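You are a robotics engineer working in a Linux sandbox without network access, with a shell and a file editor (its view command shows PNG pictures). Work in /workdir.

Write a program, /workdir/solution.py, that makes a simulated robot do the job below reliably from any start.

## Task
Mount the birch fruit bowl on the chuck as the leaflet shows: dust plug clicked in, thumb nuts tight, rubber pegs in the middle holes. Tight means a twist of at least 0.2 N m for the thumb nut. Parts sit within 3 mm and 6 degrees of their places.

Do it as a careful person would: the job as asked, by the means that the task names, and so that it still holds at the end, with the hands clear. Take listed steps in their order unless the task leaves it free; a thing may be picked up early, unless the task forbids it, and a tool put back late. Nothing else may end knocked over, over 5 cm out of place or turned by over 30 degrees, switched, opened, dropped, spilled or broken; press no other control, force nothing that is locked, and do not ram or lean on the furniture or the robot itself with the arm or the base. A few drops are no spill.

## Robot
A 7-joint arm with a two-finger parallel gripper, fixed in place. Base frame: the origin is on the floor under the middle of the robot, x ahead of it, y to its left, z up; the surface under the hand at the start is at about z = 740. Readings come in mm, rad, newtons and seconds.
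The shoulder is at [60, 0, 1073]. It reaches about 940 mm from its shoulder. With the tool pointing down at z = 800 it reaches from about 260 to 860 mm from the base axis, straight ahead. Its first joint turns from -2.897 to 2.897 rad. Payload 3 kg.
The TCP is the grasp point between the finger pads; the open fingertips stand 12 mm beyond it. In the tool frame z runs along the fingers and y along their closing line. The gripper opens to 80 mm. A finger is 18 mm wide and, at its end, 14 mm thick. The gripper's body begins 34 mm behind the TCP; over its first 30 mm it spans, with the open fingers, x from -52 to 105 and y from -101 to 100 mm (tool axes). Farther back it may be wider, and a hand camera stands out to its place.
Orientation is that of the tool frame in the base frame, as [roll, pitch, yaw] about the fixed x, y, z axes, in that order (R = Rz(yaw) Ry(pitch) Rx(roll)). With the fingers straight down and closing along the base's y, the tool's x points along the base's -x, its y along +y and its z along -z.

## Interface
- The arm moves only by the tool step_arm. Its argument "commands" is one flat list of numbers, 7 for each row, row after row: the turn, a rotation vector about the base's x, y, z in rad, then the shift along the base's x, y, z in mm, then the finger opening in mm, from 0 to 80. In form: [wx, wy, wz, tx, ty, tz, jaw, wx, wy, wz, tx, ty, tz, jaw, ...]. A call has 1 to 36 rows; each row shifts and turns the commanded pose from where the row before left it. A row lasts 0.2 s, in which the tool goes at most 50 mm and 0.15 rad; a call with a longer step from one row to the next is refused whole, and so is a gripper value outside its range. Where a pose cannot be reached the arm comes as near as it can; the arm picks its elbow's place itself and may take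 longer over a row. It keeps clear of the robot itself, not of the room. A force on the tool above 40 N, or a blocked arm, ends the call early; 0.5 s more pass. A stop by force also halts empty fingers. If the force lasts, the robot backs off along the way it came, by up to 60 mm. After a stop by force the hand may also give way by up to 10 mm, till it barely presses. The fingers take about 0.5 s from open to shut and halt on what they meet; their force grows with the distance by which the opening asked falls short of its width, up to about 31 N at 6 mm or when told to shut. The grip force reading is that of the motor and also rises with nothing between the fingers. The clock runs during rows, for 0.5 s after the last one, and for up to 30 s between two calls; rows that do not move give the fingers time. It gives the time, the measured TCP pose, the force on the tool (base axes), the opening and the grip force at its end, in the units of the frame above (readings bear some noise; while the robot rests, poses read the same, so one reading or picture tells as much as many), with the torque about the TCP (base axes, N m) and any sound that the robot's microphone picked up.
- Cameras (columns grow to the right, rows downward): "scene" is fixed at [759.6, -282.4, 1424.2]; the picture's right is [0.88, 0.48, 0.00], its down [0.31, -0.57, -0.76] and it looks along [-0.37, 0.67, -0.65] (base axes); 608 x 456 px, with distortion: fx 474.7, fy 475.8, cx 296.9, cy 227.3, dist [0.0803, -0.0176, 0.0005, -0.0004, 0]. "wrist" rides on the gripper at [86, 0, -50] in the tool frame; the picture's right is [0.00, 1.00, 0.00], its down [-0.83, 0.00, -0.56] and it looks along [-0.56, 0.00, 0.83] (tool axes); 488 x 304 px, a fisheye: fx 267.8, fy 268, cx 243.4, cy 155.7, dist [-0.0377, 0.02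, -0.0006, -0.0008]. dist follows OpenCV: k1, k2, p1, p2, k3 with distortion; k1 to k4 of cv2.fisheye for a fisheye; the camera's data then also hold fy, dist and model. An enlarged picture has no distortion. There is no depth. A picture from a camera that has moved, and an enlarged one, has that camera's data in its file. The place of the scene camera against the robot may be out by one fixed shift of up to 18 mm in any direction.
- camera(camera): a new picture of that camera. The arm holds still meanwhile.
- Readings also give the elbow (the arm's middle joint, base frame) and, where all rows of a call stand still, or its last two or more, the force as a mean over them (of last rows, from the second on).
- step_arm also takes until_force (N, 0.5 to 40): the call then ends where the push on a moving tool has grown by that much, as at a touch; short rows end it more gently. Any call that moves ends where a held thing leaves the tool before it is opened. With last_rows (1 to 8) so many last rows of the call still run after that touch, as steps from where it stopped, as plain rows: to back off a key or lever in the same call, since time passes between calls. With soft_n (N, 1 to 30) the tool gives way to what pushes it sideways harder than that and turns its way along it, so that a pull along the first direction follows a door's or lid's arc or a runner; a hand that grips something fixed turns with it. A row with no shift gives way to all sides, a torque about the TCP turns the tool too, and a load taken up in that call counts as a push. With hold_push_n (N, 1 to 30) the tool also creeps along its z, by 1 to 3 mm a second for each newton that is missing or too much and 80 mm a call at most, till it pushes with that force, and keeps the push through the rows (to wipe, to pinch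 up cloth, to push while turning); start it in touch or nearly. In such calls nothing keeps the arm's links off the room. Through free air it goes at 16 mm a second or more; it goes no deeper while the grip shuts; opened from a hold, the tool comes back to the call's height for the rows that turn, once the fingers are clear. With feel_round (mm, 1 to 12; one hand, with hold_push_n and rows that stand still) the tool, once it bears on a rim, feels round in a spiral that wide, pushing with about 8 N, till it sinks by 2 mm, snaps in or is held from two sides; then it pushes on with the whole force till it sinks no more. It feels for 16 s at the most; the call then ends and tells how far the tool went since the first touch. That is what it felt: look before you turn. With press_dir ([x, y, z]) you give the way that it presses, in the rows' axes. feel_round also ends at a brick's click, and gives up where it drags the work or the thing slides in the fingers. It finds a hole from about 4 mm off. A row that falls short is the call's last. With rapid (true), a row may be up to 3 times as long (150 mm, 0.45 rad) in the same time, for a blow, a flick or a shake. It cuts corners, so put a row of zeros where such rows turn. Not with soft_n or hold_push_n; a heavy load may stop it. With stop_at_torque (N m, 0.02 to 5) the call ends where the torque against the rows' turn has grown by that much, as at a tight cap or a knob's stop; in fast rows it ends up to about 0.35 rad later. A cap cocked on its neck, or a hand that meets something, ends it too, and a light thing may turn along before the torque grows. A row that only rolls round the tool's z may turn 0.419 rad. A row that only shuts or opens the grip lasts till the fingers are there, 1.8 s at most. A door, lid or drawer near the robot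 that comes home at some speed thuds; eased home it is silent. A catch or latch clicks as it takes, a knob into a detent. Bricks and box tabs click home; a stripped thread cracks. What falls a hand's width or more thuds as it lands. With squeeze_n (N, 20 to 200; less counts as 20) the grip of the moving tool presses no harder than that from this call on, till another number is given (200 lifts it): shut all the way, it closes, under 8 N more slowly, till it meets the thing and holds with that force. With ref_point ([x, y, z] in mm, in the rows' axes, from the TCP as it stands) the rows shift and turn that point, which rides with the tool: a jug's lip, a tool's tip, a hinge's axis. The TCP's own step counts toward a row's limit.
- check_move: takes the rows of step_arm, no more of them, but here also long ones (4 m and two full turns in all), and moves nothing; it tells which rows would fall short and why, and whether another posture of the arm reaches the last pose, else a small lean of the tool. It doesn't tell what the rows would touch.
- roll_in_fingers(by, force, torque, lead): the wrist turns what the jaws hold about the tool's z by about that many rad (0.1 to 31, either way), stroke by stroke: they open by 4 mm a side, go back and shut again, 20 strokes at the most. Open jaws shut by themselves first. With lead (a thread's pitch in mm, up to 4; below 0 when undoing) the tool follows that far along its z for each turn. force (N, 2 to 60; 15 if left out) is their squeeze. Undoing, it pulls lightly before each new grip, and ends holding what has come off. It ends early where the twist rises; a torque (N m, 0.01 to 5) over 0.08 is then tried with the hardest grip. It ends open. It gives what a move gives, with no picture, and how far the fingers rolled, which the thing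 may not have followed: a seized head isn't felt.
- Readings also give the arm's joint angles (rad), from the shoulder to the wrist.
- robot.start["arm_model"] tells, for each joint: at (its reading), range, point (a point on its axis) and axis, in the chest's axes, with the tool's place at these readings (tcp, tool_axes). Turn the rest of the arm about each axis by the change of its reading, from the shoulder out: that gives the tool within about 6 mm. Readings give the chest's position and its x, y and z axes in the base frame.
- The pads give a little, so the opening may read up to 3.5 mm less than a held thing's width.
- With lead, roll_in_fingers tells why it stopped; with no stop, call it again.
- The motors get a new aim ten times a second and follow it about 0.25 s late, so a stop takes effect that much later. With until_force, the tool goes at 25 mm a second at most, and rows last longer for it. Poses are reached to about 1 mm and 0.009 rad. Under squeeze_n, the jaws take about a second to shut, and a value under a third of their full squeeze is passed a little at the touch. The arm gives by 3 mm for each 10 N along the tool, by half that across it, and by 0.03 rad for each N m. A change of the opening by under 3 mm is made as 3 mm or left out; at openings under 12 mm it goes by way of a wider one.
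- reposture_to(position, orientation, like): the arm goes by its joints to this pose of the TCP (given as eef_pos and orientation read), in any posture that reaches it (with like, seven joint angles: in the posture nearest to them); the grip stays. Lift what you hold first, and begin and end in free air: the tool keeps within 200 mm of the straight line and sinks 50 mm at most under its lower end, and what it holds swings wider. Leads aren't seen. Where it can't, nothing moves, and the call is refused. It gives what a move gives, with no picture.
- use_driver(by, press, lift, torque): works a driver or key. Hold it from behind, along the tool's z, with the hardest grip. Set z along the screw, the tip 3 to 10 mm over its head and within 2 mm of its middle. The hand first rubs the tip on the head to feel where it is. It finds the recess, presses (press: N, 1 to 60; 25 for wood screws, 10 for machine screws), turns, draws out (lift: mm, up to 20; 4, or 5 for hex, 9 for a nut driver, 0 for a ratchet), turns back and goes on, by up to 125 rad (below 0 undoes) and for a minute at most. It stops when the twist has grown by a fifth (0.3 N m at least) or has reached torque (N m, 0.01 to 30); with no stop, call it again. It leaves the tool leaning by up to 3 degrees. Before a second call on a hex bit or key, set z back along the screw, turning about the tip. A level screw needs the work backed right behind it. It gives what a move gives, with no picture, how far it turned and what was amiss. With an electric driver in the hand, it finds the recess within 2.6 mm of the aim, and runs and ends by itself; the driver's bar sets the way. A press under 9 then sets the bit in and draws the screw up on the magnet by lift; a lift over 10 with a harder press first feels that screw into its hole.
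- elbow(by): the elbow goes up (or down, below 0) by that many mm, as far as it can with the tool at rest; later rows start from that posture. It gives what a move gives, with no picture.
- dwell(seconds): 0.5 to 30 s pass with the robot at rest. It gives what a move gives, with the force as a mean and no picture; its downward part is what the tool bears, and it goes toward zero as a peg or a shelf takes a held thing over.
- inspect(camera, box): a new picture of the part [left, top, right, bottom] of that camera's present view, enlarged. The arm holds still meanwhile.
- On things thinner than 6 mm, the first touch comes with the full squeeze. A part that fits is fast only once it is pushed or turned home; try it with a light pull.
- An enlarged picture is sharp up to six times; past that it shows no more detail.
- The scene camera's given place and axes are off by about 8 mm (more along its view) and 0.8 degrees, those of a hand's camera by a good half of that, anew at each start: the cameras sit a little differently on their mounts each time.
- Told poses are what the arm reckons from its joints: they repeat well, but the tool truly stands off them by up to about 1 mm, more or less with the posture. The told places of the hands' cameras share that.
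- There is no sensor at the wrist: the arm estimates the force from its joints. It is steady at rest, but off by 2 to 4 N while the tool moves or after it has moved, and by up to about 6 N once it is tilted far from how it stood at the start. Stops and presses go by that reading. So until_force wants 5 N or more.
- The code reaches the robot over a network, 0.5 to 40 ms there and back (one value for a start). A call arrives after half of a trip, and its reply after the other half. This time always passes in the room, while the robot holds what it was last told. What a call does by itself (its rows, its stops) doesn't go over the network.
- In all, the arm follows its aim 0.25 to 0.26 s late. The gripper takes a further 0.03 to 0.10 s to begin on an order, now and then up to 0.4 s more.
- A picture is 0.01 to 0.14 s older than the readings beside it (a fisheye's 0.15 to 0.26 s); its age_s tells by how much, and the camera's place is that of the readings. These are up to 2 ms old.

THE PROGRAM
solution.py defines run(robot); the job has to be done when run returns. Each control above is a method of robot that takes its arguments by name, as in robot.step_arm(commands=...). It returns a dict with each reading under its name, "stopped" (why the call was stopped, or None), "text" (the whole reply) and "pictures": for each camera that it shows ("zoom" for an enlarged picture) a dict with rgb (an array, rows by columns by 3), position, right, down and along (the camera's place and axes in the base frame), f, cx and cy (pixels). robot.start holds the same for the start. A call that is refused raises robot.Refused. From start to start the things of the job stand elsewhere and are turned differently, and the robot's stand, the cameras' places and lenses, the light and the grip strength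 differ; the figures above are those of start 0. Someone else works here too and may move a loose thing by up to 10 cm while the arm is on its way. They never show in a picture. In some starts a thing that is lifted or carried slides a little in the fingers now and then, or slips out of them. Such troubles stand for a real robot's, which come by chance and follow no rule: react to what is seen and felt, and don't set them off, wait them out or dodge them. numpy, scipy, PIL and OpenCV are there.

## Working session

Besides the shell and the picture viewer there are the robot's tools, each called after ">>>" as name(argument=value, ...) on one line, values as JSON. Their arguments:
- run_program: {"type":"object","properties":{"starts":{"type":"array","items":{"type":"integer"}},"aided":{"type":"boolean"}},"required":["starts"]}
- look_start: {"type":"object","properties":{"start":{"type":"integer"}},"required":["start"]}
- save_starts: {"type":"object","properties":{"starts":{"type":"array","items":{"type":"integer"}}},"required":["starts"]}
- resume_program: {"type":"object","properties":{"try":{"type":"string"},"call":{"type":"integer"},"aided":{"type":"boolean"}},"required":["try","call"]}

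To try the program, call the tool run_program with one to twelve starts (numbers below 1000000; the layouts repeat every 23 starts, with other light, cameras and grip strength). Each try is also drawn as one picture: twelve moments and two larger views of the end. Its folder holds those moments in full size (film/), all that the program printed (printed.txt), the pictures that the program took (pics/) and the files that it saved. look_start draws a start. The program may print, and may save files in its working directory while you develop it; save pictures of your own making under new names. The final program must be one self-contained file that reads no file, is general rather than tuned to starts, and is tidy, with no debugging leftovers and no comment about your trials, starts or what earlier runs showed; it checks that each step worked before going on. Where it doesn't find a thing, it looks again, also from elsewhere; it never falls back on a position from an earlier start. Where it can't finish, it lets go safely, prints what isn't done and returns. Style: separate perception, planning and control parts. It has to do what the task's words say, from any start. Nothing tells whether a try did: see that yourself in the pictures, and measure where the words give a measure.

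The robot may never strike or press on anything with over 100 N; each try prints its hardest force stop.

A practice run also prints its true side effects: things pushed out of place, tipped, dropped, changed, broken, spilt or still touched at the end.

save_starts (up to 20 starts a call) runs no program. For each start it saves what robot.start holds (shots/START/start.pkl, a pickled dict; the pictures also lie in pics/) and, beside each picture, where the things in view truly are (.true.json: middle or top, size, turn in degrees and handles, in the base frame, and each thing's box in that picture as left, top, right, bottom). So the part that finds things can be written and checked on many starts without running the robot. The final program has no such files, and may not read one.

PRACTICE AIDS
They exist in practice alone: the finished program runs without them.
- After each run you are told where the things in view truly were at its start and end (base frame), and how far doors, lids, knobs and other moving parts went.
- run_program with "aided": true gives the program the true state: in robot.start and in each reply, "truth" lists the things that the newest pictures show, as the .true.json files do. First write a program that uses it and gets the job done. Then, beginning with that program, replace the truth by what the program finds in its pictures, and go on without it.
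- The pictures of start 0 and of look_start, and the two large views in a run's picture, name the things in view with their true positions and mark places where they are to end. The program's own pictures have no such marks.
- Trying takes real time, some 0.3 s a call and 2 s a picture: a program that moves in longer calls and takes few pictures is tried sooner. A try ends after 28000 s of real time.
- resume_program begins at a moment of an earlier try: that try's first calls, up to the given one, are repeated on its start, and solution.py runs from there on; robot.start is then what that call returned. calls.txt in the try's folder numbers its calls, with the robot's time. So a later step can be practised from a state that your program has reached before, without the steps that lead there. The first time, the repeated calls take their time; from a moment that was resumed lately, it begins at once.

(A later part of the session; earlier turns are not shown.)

```bash
cd /workdir && cat src/50_plan.py src/60_arm.py
```

```text
# ============================================================================
# Planning
# ============================================================================

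UPPER_ARM, FOREARM, FOREARM_CRANK = 326.6, 392.8, 0.212
ARM_FOLDED, ARM_STRETCHED = 175.0, 711.0    # range of the wrist's distance from the shoulder
WRIST_BACK, WRIST_ASIDE = 207.0, 88.0       # the wrist's place against the TCP
WRIST_MIDDLE, WRIST_SWING = 0.785, 2.8      # range of wrist_angle
WRIST_BACKBEND = 0.55
EASY_REACH = 500.0
PITCHES = (0.0, 0.15, -0.15, 0.3, -0.3, -0.4, 0.45, -0.5, 0.55, 0.65, 0.75, 0.85)
PITCH_COST, LEAN_COST = 25.0, 300.0
TAKE_SLACK, LEAVE_SLACK = 16.0, 9.0         # opening beyond a part's width
HOVER = 55.0
CROSSING_HEIGHT = 75.0                      # over the table, for the hand and its load
HAND_BODY = [Solid(grown(corners, (5.0, 5.0, 3.0))) for corners in (
    box((-32, 32), (-102, 102), (-100, -34)), box((-52, 0), (-22, 22), (-100, -34)),
    box((32, 105), (-18, 18), (-100, -34)), lathe((65, -280), (65, -100), count=8))]

Spare = collections.namedtuple("Spare", "length angle")
Transfer = collections.namedtuple("Transfer", "cost hand held way_out landing")


def hand_solids(opening):
    return HAND_BODY + [Solid(grown(piece, (1.5, 1.5, 0.0))) for piece in fingers(opening)]


def load_solids(kind, held):
    """A part as solids in the tool frame."""
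    return [Solid(held(solid.corners)) for solid in kind.bulk]


def backed(hand, distance):
    return hand @ Pose((0.0, 0.0, -distance))


def wrist_angle(pose):
    """The tool's heading against its bearing from the shoulder, on the branch that the wrist can reach."""
    return wrap(pose.heading - bearing(pose.p - SHOULDER) - WRIST_MIDDLE) + WRIST_MIDDLE


def reach(poses):
    """What the arm, with its elbow up, has to spare at the worst of these tool poses: mm of reach and rad at the wrist."""
    axes = np.array([pose.R for pose in poses])
    along = axes[..., 2]
    flange = np.array([pose.p for pose in poses]) - WRIST_BACK * along - SHOULDER
    wrist = flange - WRIST_ASIDE * unit(flange * [1, 1, 0])
    for _ in range(3):
        stretch, outward = np.linalg.norm(wrist, axis=1), unit(wrist * [1, 1, 0])
        bend = np.arccos(np.clip((FOREARM ** 2 + stretch ** 2 - UPPER_ARM ** 2) / (2 * FOREARM * stretch), -1, 1))
        slope = (np.arcsin(wrist[:, 2] / stretch) - bend - FOREARM_CRANK)[:, None]
        forearm = outward * np.cos(slope) + UP * np.sin(slope)
        hinge = unit(np.cross(forearm, along))
        hinge *= np.sign(np.cross(outward, hinge)[:, 2:])
        wrist = flange - WRIST_ASIDE * np.cross(along, hinge)
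    swing = abs(wrap(angle_about(along, axes[..., 1], hinge) - WRIST_MIDDLE))
    return Spare(np.min([ARM_STRETCHED - stretch, 0.3 * (stretch - ARM_FOLDED)]),
                 np.min([WRIST_SWING - swing, WRIST_BACKBEND + angle_about(hinge, forearm, along)]))


def between(start, goal, step):
    """Poses along the straight line to the goal; the wrist turns the way round that its range allows."""
    swing = wrist_angle(goal) - wrist_angle(start) + wrap(bearing(goal.p - SHOULDER) - bearing(start.p - SHOULDER))
    tip = Rotation.from_matrix(turn(-UP * swing) @ goal.R @ start.R.T).as_rotvec()
    count = int(max(1, np.ceil(np.linalg.norm(goal.p - start.p) / step), np.ceil((abs(swing) + np.linalg.norm(tip)) / 0.14)))
    return [Pose(start.p + (goal.p - start.p) * t, turn(UP * swing * t) @ turn(tip * t) @ start.R)
            for t in np.arange(1, count + 1) / count]


def trace(path, step):
    return [pose for start, goal in zip(path, path[1:]) for pose in between(start, goal, step)]


class Room:
    """The free space over the bench."""

    FAR = 25.0

    def __init__(self, bench, without=None):
        self.points, self.table, self.shunned = bench.skin(without), bench.table, bench.shunned

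    def gap(self, solids, pose):
        """The least distance, up to FAR, from the solids at this pose to anything on the bench, or to its top."""
        corners = pose(np.concatenate([solid.corners for solid in solids]))
        points = (self.within(self.points, corners) - pose.p) @ pose.R
        gaps = [solid.distance(self.within(points, solid.corners)).min(initial=self.FAR) for solid in solids]
        return min(*gaps, corners[:, 2].min() - self.table)

    def within(self, points, corners):
        for axis in (2, 1, 0):
            along = points[:, axis]
            points = points[(along > corners[:, axis].min() - self.FAR) & (along < corners[:, axis].max() + self.FAR)]
        return points

    def passable(self, solids, poses, margin=0.0):
        return reach(poses).length > -2.0 and all(self.gap(solids, pose) > margin for pose in poses)


def plan_route(room, solids, start, goal):
    """Poses that lead up, across and down to the goal, no higher than is needed; None if there are none."""
    lowest = max(start.p[2], goal.p[2])
    if apart(start.p, goal.p) > 60.0:
        hang = max(pose.p[2] - pose(solid.corners)[:, 2].min() for solid in solids for pose in (start, goal))
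        lowest = max(lowest, room.table + CROSSING_HEIGHT + hang)
    for margin, height, pull in itertools.product((18.0, 3.0), lowest + np.arange(0.0, 330.0, 20.0), (0.0, 1.0)):
        first, last = (pose.raised(height - pose.p[2]) for pose in (start, goal))
        across = [first, *between(first, last, 20.0)]
        middle = across[len(across) // 2]
        outward = (middle.p - SHOULDER) * [1, 1, 0]
        middle = middle.moved(pull * (EASY_REACH * unit(outward) - outward))
        if room.passable(solids, trace([first, middle, last], 20.0), margin):
            return [first, middle, last, goal] if room.passable(solids, between(last, goal, 20.0)) else None
    return None


def plan_way_out(room, solids, hand):
    """Poses that bring a gripped part to where it can rise freely, or None."""
    shifts = [np.zeros(3), *(polar(distance, angle) for distance in (25, 50, 80, 120) for angle in np.arange(12) * np.pi / 6)]
    for shift, rise in itertools.product(shifts, (12.0, 22.0, 6.0, 30.0)):
        way = [hand.raised(rise), hand.raised(rise).moved(shift)]
        if room.passable(solids, trace([*way, way[1].raised(110.0)], 12.0), 3.0):
            return way
    return None


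def hand_on(part, heading, pitch):
    """The tool pose that pinches a part near the fingertips, which stay clear of its foot and of what it lies on."""
    hand, tips = backed(Pose.tool(part.spot, heading, pitch), 6.0), box((-9, 9), (0,), (12,))
    hand = hand.moved(part.pose.R[:, 2] * max(0.0, part.kind.floor - (part.pose.inverse() @ hand)(tips)[:, 2].min()))
    return hand.raised(max(0.0, part.bottom + 2.5 - hand(tips)[:, 2].min()))


def grips(part, pitch):
    """Tool poses that take a part, each with the part's pose in the tool frame and a cost.

    A plate may be taken askew: the closing fingers swing it into line.
    """
    if part.kind is PLATES:
        return [(hand_on(part, heading + skew, pitch), hand_on(part, heading, pitch).inverse() @ part.pose, 90.0 * abs(skew))
                for heading in part.pose.yaw + QUARTERS for skew in (0.0, 0.35, -0.35)]
    headings = bearing(part.pose.R[:, 2]) + QUARTERS[::2] if part.tipped else np.arange(24) * np.pi / 12
    return [(hand, hand.inverse() @ part.pose, 0.0) for hand in (hand_on(part, heading, pitch) for heading in headings)]


def awkwardness(room, solids, hand):
    """How unfit a tool pose is for taking or leaving a part; infinite if the hand can't get there and away."""
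    approach = [*(backed(hand, distance) for distance in np.linspace(0.0, HOVER, 4)),
                *(backed(hand, HOVER).raised(height) for height in (30.0, 70.0))]
    spare = reach(approach)
    if spare.length < 0 or spare.angle < -0.7 or not room.passable(solids, approach):
        return np.inf
    shortfalls = (15.0 - room.gap(HAND_BODY, hand), 8.0 - room.gap(solids[len(HAND_BODY):], hand.raised(6.0)),
                  0.5 * (15.0 - spare.length), 30.0 * (0.25 - spare.angle))
    mishaps = sum(apart(bad.p, hand.p) < 50 and np.linalg.norm(bad.turn_to(hand)) < 0.3 for bad in room.shunned)
    return np.maximum(shortfalls, 0.0).sum() + abs(wrist_angle(hand) - 0.3) + 20.0 * mishaps


def seat_landings(bench, part):
    """For a given hold on the part, the tool poses that leave it in a free seat, each after its cost."""
    seats = bench.free_seats(part.kind) if part.upright or part.kind is PEGS else []
    spins = [0.0] if part.kind is PLATES else np.arange(16) * np.pi / 8

    def landings(held):
        for (rank, seat), spin in itertools.product(enumerate(seats), spins):
            hand = seat @ Pose.level((0, 0, 0), spin) @ held.inverse()
            yield 12.0 * rank / len(seats) + 60.0 * max(0.0, np.pi - hand.lean - 0.9), hand

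    return landings


def table_landings(bench, part):
    """The same for free places on the table. A toppled part is left as near to upright as it can be; a peg is laid down."""
    kind, spots = part.kind, rest_spots(bench, part)
    wanted = np.pi / 2 if kind is PEGS else 0.0

    def landings(held):
        poses = {pitch: Part(kind, Pose.tool((0, 0, 0), 0.0, pitch) @ held) for pitch in PITCHES}
        costs = {pitch: LEAN_COST * abs(left.pose.lean - wanted) for pitch, left in poses.items()}
        for pitch in sorted(PITCHES, key=costs.get)[:4]:
            foot = np.r_[poses[pitch].spot[:2], poses[pitch].bottom]
            for (rank, spot), heading in itertools.product(enumerate(spots), np.arange(16) * np.pi / 8):
                yield costs[pitch] + 3.0 * rank, Pose.tool(spot - turn(UP * heading) @ foot, heading, pitch)

    return landings


def rest_spots(bench, part):
    """Free places on the table from which a part is easily taken again, the best first."""
    known = Solid(grown(np.concatenate(bench.footprints), (0, 0, 100.0)))
    spots = lattice(np.arange(-BENCH_RADIUS, BENCH_RADIUS, 15.0)).reshape(-1, 3) + bench.chuck.p - UP * JAW_HEIGHT
    size = apart(part.kind.body, part.kind.pinch).max()
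    spots = spots[(known.distance(spots) < -size) & (apart(spots, bench.chuck.p) > PLATE_RADIUS + 90)]
    free = cKDTree(bench.skin(part)[:, :2]).query(spots[:, :2])[0] - size
    costs = (0.15 * apart(spots, part.spot) + 0.4 * np.maximum(abs(apart(spots, SHOULDER) - EASY_REACH) - 150, 0)
             - np.minimum(free, 40.0 if part.upright else 90.0) - 0.3 * np.minimum(apart(spots, bench.chuck.p), 260.0))
    chosen = []
    for index in np.argsort(costs):
        if free[index] > 6.0 and len(chosen) < 4 and all(apart(spots[index], other) > 40 for other in chosen):
            chosen.append(spots[index])
    return chosen


def plan_landing(room, kind, landings):
    """The handiest of these landings, as its cost and its tool pose."""
    solids, least, best = hand_solids(kind.width + LEAVE_SLACK), np.inf, None
    for cost, hand in landings:
        if cost < least and (cost := cost + awkwardness(room, solids, hand)) < least:
            least, best = cost, hand
    return least, best


def plan_transfer(bench, part, destination, tool):
    """The handiest way to take a part and leave it, by seat_landings or table_landings; None if there is none.

    Grips like the tool's present pose are preferred.
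    """
    kind, room, landings = part.kind, Room(bench, part), destination(bench, part)
    taking, holding = hand_solids(kind.width + TAKE_SLACK), hand_solids(kind.width)
    best = Transfer(np.inf, None, None, None, None)
    for pitch in PITCHES:
        if PITCH_COST * abs(pitch) >= best.cost:
            break
        options = [(cost + PITCH_COST * abs(pitch) + awkwardness(room, taking, hand) + np.linalg.norm(tool.turn_to(hand)) ** 0.5,
                    hand, held) for hand, held, cost in grips(part, pitch)]
        extra = None
        for cost, hand, held in sorted(options, key=lambda option: option[0])[:6]:
            if cost >= best.cost:
                break
            if extra is None or kind is PLATES or part.tipped:
                extra, landing = plan_landing(room, kind, landings(held))
            way_out = cost + extra < best.cost and plan_way_out(room, holding + load_solids(kind, held), hand)
            if way_out:
                best = Transfer(cost + extra, hand, held, way_out, landing)
    return best if best.hand else None


def parts_in_the_way(bench, part, seat, tool):
    """The loose parts that would be much harder to take once this part and the others of its kind are on the chuck."""
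    def cost(bench, other):
        plan = plan_transfer(bench, other, table_landings, tool)
        return plan.cost if plan else np.inf

    def future(other):
        return bench.dressed(part, [seat] if other.kind is part.kind else bench.free_seats(part.kind))

    return [other for other in bench.loose if other is not part and not other.rested
            and apart(other.spot, bench.chuck.p) < PLATE_RADIUS + 130 and cost(future(other), other) >= cost(bench, other) + 20.0]


def plan_clearing(bench, part, tool):
    """What to set aside to get at a part: itself if it can be taken, else a neighbour or a plate that has no nut yet."""
    nuts = [nut.spot for nut in bench.mounted if nut.kind is NUTS]
    bare = [plate for plate in bench.mounted if plate.kind is PLATES and all(apart(nut, plate.spot) > 40 for nut in nuts)]
    near = [other for other in bench.loose + bare if other.kind is not PEGS and not other.rested
            and 0 < apart(other.spot, part.spot) < 170]
    near.sort(key=lambda other: apart(other.spot, part.spot))
    return next((other for other in [part, *near] if plan_transfer(bench, other, table_landings, tool)), None)


def plan_next(bench, kind, tool):
    """The part to move next to get this kind onto the chuck, or None, and where to: seat_landings or table_landings."""
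    for bowl in bench.mounted:
        if bowl.kind is BOWLS:
            return bowl, table_landings
    parts = sorted((part for part in bench.loose if part.kind is kind),
                   key=lambda part: -apart(part.spot, SHOULDER) if kind is PEGS else apart(part.spot, bench.chuck.p))
    for part in parts:
        direct = plan_transfer(bench, part, seat_landings, tool)
        if direct is None or direct.cost > 30.0 and not part.rested:
            aside = kind is not PEGS and plan_transfer(bench, part, table_landings, tool)
            if aside and (direct is None or aside.cost < direct.cost - 20.0):
                return part, table_landings
        if direct:
            for other in parts_in_the_way(bench, part, direct.landing @ direct.held, tool) if kind is PLATES else []:
                if other := plan_clearing(bench, other, tool):
                    return other, table_landings
            return part, seat_landings
    return plan_clearing(bench, parts[0], tool), table_landings


def aimed_at(lens, point, heading, distance, pitch):
    """The tool pose that has the point in the middle of the hand camera's picture."""
    pose = Pose.tool((0, 0, 0), heading, pitch)
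    return Pose(point - (pose @ lens)([0.0, 0.0, distance]), pose.R)


def plan_station(lens, point, height, side=0.0):
    """A tool pose from which the hand camera looks down on a point from this height."""
    heading = bearing(point - SHOULDER) + side
    poses = [aimed_at(lens, point, heading, height / np.cos(0.59 - pitch), pitch) for pitch in (0.3, 0.45, 0.15, 0.0, -0.15)]
    return max(poses, key=lambda pose: min(reach([pose]).length, 10.0))


def plan_vantages(room, lens, point, distance):
    """Tool poses on several sides of a point from which the hand camera has a clear, slanting view of it."""
    ahead, vantages = bearing(point - SHOULDER), []

    def suits(pose):
        line_of_sight = Solid(grown([(pose @ lens).p, point + UP * 5.0], 3.0))
        return min(reach([pose])) > 0 and room.passable(hand_solids(80.0), [pose], 15.0) and room.gap([line_of_sight], Pose()) > 0

    for side in (0.0, 1.3, -1.1, 2.6):
        poses = (aimed_at(lens, point, ahead + side, distance, pitch) for pitch in (0.0, 0.2, -0.2, 0.4))
        vantages += itertools.islice(filter(suits, poses), 1)
    return vantages
# ============================================================================
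# Control: the arm, its gripper and its cameras
# ============================================================================

WRIST_PLAY = 0.013


class Arm:
    """Moves the tool by measured poses and keeps the latest readings."""

    def __init__(self, robot):
        self.robot = robot
        self.reading = robot.start
        self.opening = 80.0
        self.mount = Pose()
        self.at_rest = True
        self.asked = self.pose
        self.first_view = View(robot.camera(camera="wrist")["pictures"]["wrist"])
        self.told_lens = self.pose.inverse() @ self.first_view.camera

    @property
    def pose(self):
        return Pose(self.reading["eef_pos"], Rotation.from_euler("xyz", self.reading["orientation"]).as_matrix())

    @property
    def width(self):
        return self.reading["width"]

    @property
    def heard(self):
        return "heard:" in self.reading["text"]

    def run(self, steps, openings=None, **options):
        """Runs rows of (turn, shift). Returns why they ended early, or None."""
        rows = np.column_stack([steps, openings or [self.opening] * len(steps)]).tolist()
        for first in range(0, len(rows), 36):
            self.reading = self.robot.step_arm(commands=sum(rows[first:first + 36], []), **options)
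            self.at_rest = not np.any(rows[-1][:6])
            if "out of reach" in self.reading["text"]:
                return "out of reach"
            if self.reading["stopped"]:
                return self.reading["stopped"]
        return None

    def move(self, *goals, step=40.0, rest=2, **options):
        """Goes through the poses on straight lines, `step` mm a row."""
        poses = [self.pose]
        if np.linalg.norm(poses[0].turn_to(self.asked)) < WRIST_PLAY:
            poses = [Pose(poses[0].p, self.asked.R)]
        for goal in goals:
            poses += between(poses[-1], goal, step)
        self.asked = poses[-1]
        steps = [np.r_[a.turn_to(b), b.p - a.p] for a, b in zip(poses, poses[1:])]
        return self.run(steps + [np.zeros(6)] * rest, **options)

    def spin(self, angle, step, sink=0.0, **options):
        """Turns about the vertical, after one row for the fingers."""
        count = int(np.ceil(abs(angle) / step))
        self.asked = self.asked.moved(np.zeros(3), UP * angle)
        return self.run([np.zeros(6)] + [np.r_[UP * angle, -UP * sink] / count] * count, **options)

    def raise_elbow(self):
        """Brings the elbow back up where turning the hand has swung it aside."""
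        if abs(self.reading["joint angles"][2]) > 0.45:
            self.reading, self.at_rest = self.robot.elbow(by=150), False

    def wait(self, rows=2, **options):
        return self.run([np.zeros(6)] * rows, **options)

    def grip(self, *openings):
        """Takes the fingers through these openings, one after the other."""
        self.opening = openings[-1]
        self.wait(len(openings) + 1, openings=[*openings, self.opening])

    def look(self, points=None):
        """A picture from the hand, enlarged to hold the points if any are given."""
        if not self.at_rest:
            self.wait(1)
        if points is None:
            picture = self.robot.camera(camera="wrist")["pictures"]["wrist"]
        else:
            picture = self.robot.inspect(camera="wrist", box=self.box_round(points))["pictures"]["zoom"]
        view = View(picture, [self.pose(grown(piece, 1.2)) for piece in fingers(self.width)])
        return view.placed(Pose(self.pose(self.told_lens.p), view.camera.R) @ self.mount)

    def look_at(self, *parts, margin=20.0):
        return self.look(grown(np.concatenate([corners for part in parts for corners in part.corners()]), margin))

    def box_round(self, points):
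        view = self.first_view.placed(self.pose @ self.lens)
        pixels, size = view.project(points), np.array(view.rgb.shape[1::-1])
        low, high = np.clip(pixels.min(axis=0), 0, size), np.clip(pixels.max(axis=0), 0, size)
        half = np.maximum(high - low, 60) / 2
        middle = np.clip((low + high) / 2, half, size - half)
        return [int(round(v)) for v in (*(middle - half), *(middle + half))]

    @property
    def lens(self):
        """The hand camera's pose in the tool frame."""
        return self.told_lens @ self.mount
```

```bash
cd /workdir && cat src/65_scout.py src/70_job.py
```

```text
# ============================================================================
# Control: looking round
# ============================================================================

TABLE_HEIGHT = 740.0
SURVEY_HEIGHT = 390.0       # of the camera over the bench; the hand then clears the leaflet
SURVEY_POINTS = ((430, -0.15), (430, -0.65), (720, -0.6), (720, -0.2), (720, 0.2), (720, 0.6), (430, 0.85), (430, 0.35))
FAR_VIEWS = (0.0, -0.9, 0.9, 1.8)
CLOSE_VIEWS = ((-1.4, 0.0), (-0.9, 0.45), (0.0, 0.55), (0.0, -0.3), (1.57, 0.0), (1.57, 0.45), (2.9, 0.4), (3.1, -0.1))


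class Trouble(Exception):
    """A step has not worked."""


def about_shoulder(radius, angle, z):
    return SHOULDER * [1, 1, 0] + polar(radius, angle, z)


def survey_stations(arm, chuck, offset=0.0):
    ahead, table = bearing(chuck.p - SHOULDER), chuck.p[2] - JAW_HEIGHT
    return [plan_station(arm.lens, about_shoulder(radius, ahead + side + offset, table), SURVEY_HEIGHT)
            for radius, side in SURVEY_POINTS]


def look_from(arm, pose, points=None):
    """A picture from a pose that is reached through free air."""
    arm.move(pose)
    arm.raise_elbow()
    return arm.look(points)


def spot_chuck(arm):
    """The chuck's rough pose: guessed from the fixed camera, else swept for, and confirmed from the hand."""
    height = TABLE_HEIGHT + JAW_HEIGHT
    guesses = [fit.pose.p for fit in find_chuck(View(arm.robot.start["pictures"]["scene"]), height)[:2]]
    for guess in guesses + [about_shoulder(560, angle, height) for angle in (0.0, -0.5, 0.5, 1.0, -1.0)]:
        station = plan_station(arm.lens, np.r_[guess[:2], height], SURVEY_HEIGHT - JAW_HEIGHT)
        fits = find_chuck(look_from(arm, station), height)
        if fits and fits[0].support > 0.7:
            return Pose.level(np.r_[fits[0].pose.p[:2], height], fits[0].pose.yaw)
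    raise Trouble("the chuck was not found")


def scan(arm, bench, kinds):
    """Takes a closer look at whatever in the camera's view may be a missing part, and enters those that are."""
    wide = arm.look()
    for kind in kinds:
        for part in bench.guesses(wide, kind) if bench.missing(kind) else []:
            if bench.missing(kind) and bench.is_new(part):
                if bench.sight(arm.look_at(part), part, 0.65) and bench.is_new(part):
                    bench.enter(part)


def map_bench(arm):
    """Calibrates the hand camera on the chuck, looks over the bench and returns the map."""
    chuck = spot_chuck(arm)
    ahead, distance = bearing(chuck.p - SHOULDER), apart(chuck.p, SHOULDER)
    behind = grown(chuck.p + polar(260, ahead, 60), 170.0)
    board = [look_from(arm, Pose.tool(about_shoulder(distance - 60, ahead + side, chuck.p[2] + 220), ahead - side, -0.3), behind)
             for side in (0.16, 0.0, -0.16)]
    views = [look_from(arm, plan_station(arm.lens, chuck.p, SURVEY_HEIGHT - JAW_HEIGHT, side), chuck(ring(110, 0)))
             for side in FAR_VIEWS]
    arm.move(Pose.tool(chuck.p + UP * 220, ahead))
    for stand_off in (190.0, 230.0):
        poses = [aimed_at(arm.lens, chuck.p, ahead + side, stand_off, pitch) for side, pitch in CLOSE_VIEWS]
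        views += [look_from(arm, pose, chuck(ring(95, 0))) for pose in poses if min(reach([pose])) > 0]
        if calibration := calibrate(views, chuck):
            break
    else:
        raise Trouble("the chuck was not seen clearly")
    arm.mount, chuck = calibration
    bench = Bench(chuck, find_leaflet([view.placed(view.camera @ arm.mount) for view in board], chuck.p[2] - JAW_HEIGHT))
    arm.move(Pose.tool(chuck.p + UP * 220, ahead))
    for station in survey_stations(arm, chuck):
        if any(map(bench.missing, KINDS)):
            arm.move(station)
            arm.raise_elbow()
            scan(arm, bench, sorted(KINDS, key=lambda kind: -kind.radius))
    bench.add_rack()
    return bench
# ============================================================================
# Control: the job
# ============================================================================

TOUCH = 7.0                 # N
STROKE = 4.6                # the wrist's turn for each new grip on a nut
NUT_STROKES = 10            # six turns of thread, and the rest with the pads slipping on the seated nut
TIGHT = 0.2                 # N m
SEAT_PLAY = 2.5
MOST_TROUBLES, MOST_STEPS = 8, 80


class Job:
    """Takes the parts to the chuck one by one, checks each, and sorts out what goes wrong."""

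    def __init__(self, robot):
        self.arm = Arm(robot)
        self.bench = None
        self.aim = self.arm.pose
        self.load, self.held = None, None
        self.lost = []

    def run(self):
        bench = self.bench = map_bench(self.arm)
        most_mounted = troubles = 0
        for _ in range(MOST_STEPS):
            try:
                self.tidy_up()
                kinds = bench.outstanding()
                if kinds in ([], [BOWLS]):
                    self.check_pegs()
                if not kinds:
                    return
                self.advance(kinds[0])
            except Trouble as trouble:
                print(f"Trouble: {trouble}.")
                bench.shunned.append(self.aim)
                troubles += 1
                if troubles == MOST_TROUBLES:
                    break
            if len(bench.mounted) > most_mounted:
                most_mounted, troubles = len(bench.mounted), 0
        raise Trouble("too many tries have failed")

    def advance(self, kind):
        """Mounts one part of this kind, or sets one aside that can't go straight on or is in the way."""
        if not any(part.kind is kind for part in self.bench.loose) and not self.search(kind):
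            raise Trouble(f"a {kind.name} was not found")
        for part, seat in itertools.product(self.bench.loose, self.bench.free_seats(kind) if kind.proud else []):
            if part.kind is kind and apart(part.pose.p, seat.p) < 4.0 and part.pose.p[2] < seat.p[2] + 3.0:
                return self.drive_home(part, seat.raised(-kind.proud))
        part, destination = plan_next(self.bench, kind, self.arm.pose)
        if part is None:
            raise Trouble(f"no {kind.name} can be taken where it is")
        landing = self.take(part, destination)
        if destination is table_landings:
            self.set_aside(landing)
        else:
            self.put_on_chuck(landing @ self.held)

    # ---- moving about

    def move(self, *goals, **options):
        stopped = self.arm.move(*goals, **options)
        self.check_load()
        return stopped

    def check_load(self):
        if self.load and abs(self.arm.width - self.load.kind.width) > 5.0:
            part, self.load = self.load, None
            part.pose = Pose(self.bench.ground(self.arm.pose.p, -UP)) @ Pose(part.kind.middle * [-1, -1, 0])
            raise self.lose(part, "slipped out of the fingers")

    def travel(self, goal):
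        solids = hand_solids(max(self.arm.width, self.arm.opening))
        solids += load_solids(self.load.kind, self.held) if self.load else []
        self.aim, route = goal, plan_route(Room(self.bench), solids, self.arm.pose, goal)
        if route is None:
            raise Trouble("there is no free way")
        if stopped := self.move(*route):
            raise Trouble(f"the arm stopped on its way: {stopped}")
        self.arm.raise_elbow()

    def tour(self, stations):
        """Goes to one station after the other, leaving out those that the hand can't get to."""
        for station in stations:
            try:
                self.travel(station)
            except Trouble:
                continue
            yield station

    def back_off(self):
        self.move(backed(self.arm.pose, HOVER), step=25.0)

    # ---- finding parts again

    def lose(self, part, what):
        self.bench.remove(part)
        self.lost.append(part)
        return Trouble(f"a {part.kind.name} {what}")

    def tidy_up(self):
        """After a trouble: sets down what is still held, and looks for what has gone from its place."""
        if self.load:
            _, landing = plan_landing(Room(self.bench), self.load.kind, table_landings(self.bench, self.load)(self.held))
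            if landing is None:
                raise Trouble("there is no free place on the table")
            self.set_aside(landing)
        while self.lost:
            part = self.lost.pop()
            self.search(part.kind, plan_vantages(Room(self.bench), self.arm.lens, part.middle, 320.0))

    def search(self, kind, nearby=()):
        """Looks from the nearby stations and then all over the bench, till a part of this kind turns up."""
        bench, missing = self.bench, self.bench.missing(kind)
        stations = [*nearby, *survey_stations(self.arm, bench.chuck, 0.1),
                    *plan_vantages(Room(bench), self.arm.lens, bench.chuck.p + UP * 75.0, 320.0),
                    *survey_stations(self.arm, bench.chuck, -0.15)]
        for _ in self.tour(stations if missing else []):
            scan(self.arm, bench, [kind])
            if bench.missing(kind) < missing:
                return True
        return False

    # ---- taking and leaving

    def line_up(self, part, destination):
        """Brings the open hand over a part, as seen from close by, and returns the plan for taking it."""
        arm, seen = self.arm, False
        arm.opening = part.kind.width + TAKE_SLACK
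        for _ in range(5):
            plan = plan_transfer(self.bench, part, destination, arm.pose)
            if plan is None:
                raise Trouble(f"a {part.kind.name} can't be taken as it lies")
            hover = backed(plan.hand, HOVER)
            if seen and apart(hover.p, arm.pose.p) < 15 and np.linalg.norm(hover.turn_to(arm.pose)) < 0.3:
                return plan
            self.travel(hover)
            seen = self.bench.sight(arm.look_at(part), part, 0.5)
            if not seen:
                raise self.lose(part, "is no longer where it was seen")
        raise Trouble(f"no settled way was found to take a {part.kind.name}")

    def take(self, part, destination):
        """Takes a part and lifts it clear. Returns the tool pose at which to leave it."""
        arm, width, plan = self.arm, part.kind.width, self.line_up(part, destination)
        self.move(backed(plan.hand, HOVER - 15.0), plan.hand, step=12.0, until_force=TOUCH)
        if np.linalg.norm(arm.pose.p - plan.hand.p) > 3.5:
            self.back_off()
            raise Trouble(f"the hand stopped short of a {part.kind.name}")
        arm.grip(width + 12.0, width + 8.0, width + 4.0, width, 0.0)
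        if abs(arm.width - width) > 3.0:
            arm.grip(width + TAKE_SLACK)
            self.back_off()
            raise Trouble(f"the fingers did not shut on a {part.kind.name}")
        self.bench.remove(part)
        slip = plan.hand.inverse()(arm.pose.p) * [1, 0, 1]
        self.load, self.held = part, Pose(plan.held.p - slip, plan.held.R)
        self.move(*plan.way_out, step=12.0, rest=0)
        return plan.landing

    def lower(self, hand, clearance):
        """Lowers the load gently from this far above a tool pose till it rests. Returns by how much it fell short."""
        self.move(hand.raised(clearance), step=5.0, rest=1)
        self.move(hand.raised(-1.5), step=2.0, until_force=TOUCH)
        return self.arm.pose.p[2] - hand.p[2]

    def let_go(self):
        part, self.load = self.load, None
        part.pose = self.arm.pose @ self.held
        self.arm.grip(part.kind.width + LEAVE_SLACK)
        self.back_off()
        return part

    def set_aside(self, landing):
        self.travel(landing.raised(30.0))
        self.lower(landing.raised(-3.0), 15.0)
        part = self.let_go()
        if not self.bench.sight(self.arm.look_at(part), part, 0.65):
            raise self.lose(part, "did not stay where it was set down")
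        part.rested = part.upright
        self.bench.loose.append(part)

    def insert(self, goal, depth):
        """Lines the load up with its seat by sight and lowers it in. Returns by how much it fell short."""
        arm, part = self.arm, self.load
        self.travel(goal.raised(depth + 14.0) @ self.held.inverse())
        part.pose = arm.pose @ self.held
        view = arm.look_at(part, Part(part.kind, goal), margin=max(15.0, 45.0 - part.kind.radius))
        pose = sight_held(view, part, arm.pose)
        if pose is None:
            raise Trouble(f"a {part.kind.name} is not seen between the fingers")
        part.pose, self.held = pose, arm.pose.inverse() @ pose
        hand = self.bench.sight_seat(view, Part(part.kind, goal), part.corners()) @ goal @ self.held.inverse()
        # The bowl isn't felt in: its rim would prise the pegs out.
        if self.lower(hand, depth + 3.0) > 1.2 and part.kind is not BOWLS:
            arm.wait(3, hold_push_n=10, feel_round=3, press_dir=[0, 0, -1])
            self.check_load()
        return arm.pose.p[2] - hand.p[2]

    def put_on_chuck(self, goal):
        kind = self.load.kind
        depth = kind.mouth - kind.proud
        for nudge in [np.zeros(3), *polar(1.5, 2.4 * np.arange(6))]:
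            if self.insert(goal.moved(nudge), depth) < min(4.5, 0.6 * depth):
                break
            self.move(self.arm.pose.raised(depth + 10.0), step=15.0)
        else:
            raise Trouble(f"a {kind.name} does not go into its place")
        part = self.let_go()
        part.pose = goal
        self.bench.loose.append(part)
        self.drive_home(part, goal.raised(-kind.proud))

    # ---- making fast and checking

    def sits_at(self, part, seat):
        """Looks whether a part sits in its seat, and from other sides too before it is taken not to."""
        found = None
        vantages = plan_vantages(Room(self.bench, part), self.arm.lens, part.middle, 170.0)
        for _ in itertools.chain([self.arm.pose], self.tour(vantages)):
            pose = self.bench.sight_placed(self.arm.look_at(part, margin=max(15.0, 45.0 - part.kind.radius)), part)
            if pose is None:
                continue
            offset = pose(part.kind.middle) - seat(part.kind.middle)
            if offset[2] < SEAT_PLAY and apart(offset, 0.0) < SEAT_PLAY and Part(part.kind, pose).upright:
                return True
            if found:
                break
            found = pose
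        if found is None:
            raise self.lose(part, "is not in its place")
        part.pose = found
        return False

    def drive_home(self, part, seat):
        """Presses or screws a part home as its kind needs, and enters it as mounted once it is seen to sit there."""
        make_fast = {PLUGS: self.press_down, NUTS: self.screw_down, PEGS: self.press_down}.get(part.kind)
        seated = self.sits_at(part, part.pose) and not part.kind.proud
        if not seated and make_fast:
            make_fast(part, seat)
            part.pose = seat
            seated = self.sits_at(part, seat)
        if not seated:
            raise Trouble(f"a {part.kind.name} does not sit right")
        self.bench.remove(part)
        self.bench.mounted.append(Part(part.kind, seat))

    def check_pegs(self):
        """Makes sure that all pegs are still in their seats."""
        for peg in [part for part in self.bench.mounted if part.kind is PEGS]:
            if not self.sits_at(peg, peg.pose):
                self.bench.remove(peg)
                self.bench.loose.append(peg)
                raise Trouble("a rubber peg has been knocked askew")

    def press_down(self, part, seat):
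        """Presses on a part's top with the shut fingertips."""
        arm, top = self.arm, part.kind.body[:, 2].max()
        room, solids = Room(self.bench, part), hand_solids(0.0)
        homes = [Pose.tool(seat.p + UP * (top + 12.0), heading) for heading in np.arange(16) * np.pi / 8]
        home = min(homes, key=lambda pose: awkwardness(room, solids, pose) + np.linalg.norm(arm.pose.turn_to(pose)))
        arm.opening = 0.0
        self.travel(home.raised(35.0))
        self.move(home.raised(part.kind.mouth + 3.0), step=15.0, rest=1)
        for force in (20.0, 31.0):
            self.move(home.raised(-2.0 - force / 2.5), step=1.5, until_force=force)
            if arm.heard:
                break
        self.move(home.raised(30.0), step=30.0, rest=0)
        arm.opening = part.kind.width + TAKE_SLACK
        self.move(home.raised(HOVER - 10.0), rest=3)

    def screw_down(self, part, seat):
        """Turns a nut clockwise by more than its thread is long, and on till it holds the wrist back twice running."""
        start = Pose.tool(seat.p + UP * 30.0, bearing(seat.p - SHOULDER) + WRIST_MIDDLE + STROKE / 2)
        self.arm.opening = NUTS.width + LEAVE_SLACK
        self.travel(start.raised(35.0))
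        self.move(start, step=12.0, until_force=TOUCH)
        for count in range(1, NUT_STROKES + 6):
            self.stroke(start, STROKE)
            if count >= NUT_STROKES and all(self.stroke(start, 1.6, stop_at_torque=TIGHT) for _ in range(2)):
                self.back_off()
                return
        self.back_off()
        raise Trouble("a thumb nut does not come tight")

    def stroke(self, start, angle, **options):
        """Grips, turns clockwise, lets go and turns back. Returns why the turn ended early, or None."""
        arm = self.arm
        arm.opening = 0.0
        stopped = arm.spin(-angle, 0.385, sink=angle / (2 * np.pi), **options)
        arm.opening = NUTS.width + LEAVE_SLACK
        arm.spin(wrist_angle(start) - wrist_angle(arm.pose), 0.385)
        arm.move(start, rest=0)
        return stopped

    # ---- the end

    def withdraw(self):
        """Sets down anything still held and brings the open hand clear."""
        try:
            if self.load:
                self.tidy_up()
        except Trouble:
            if self.load:
                self.arm.move(self.arm.pose.raised(self.bench.table - self.arm.pose.p[2]), until_force=TOUCH)
        self.arm.grip(min(80.0, self.arm.width + TAKE_SLACK))
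        self.arm.move(self.arm.pose.raised(80.0))


def run(robot):
    job = Job(robot)
    try:
        job.run()
        print("The bowl is mounted.")
    except (Trouble, robot.Refused) as trouble:
        undone = job.bench.outstanding() if job.bench else KINDS
        print(f"Stopped: {trouble}. Not done: {', '.join(kind.name for kind in undone) or 'the last check'}.")
    job.withdraw()
```

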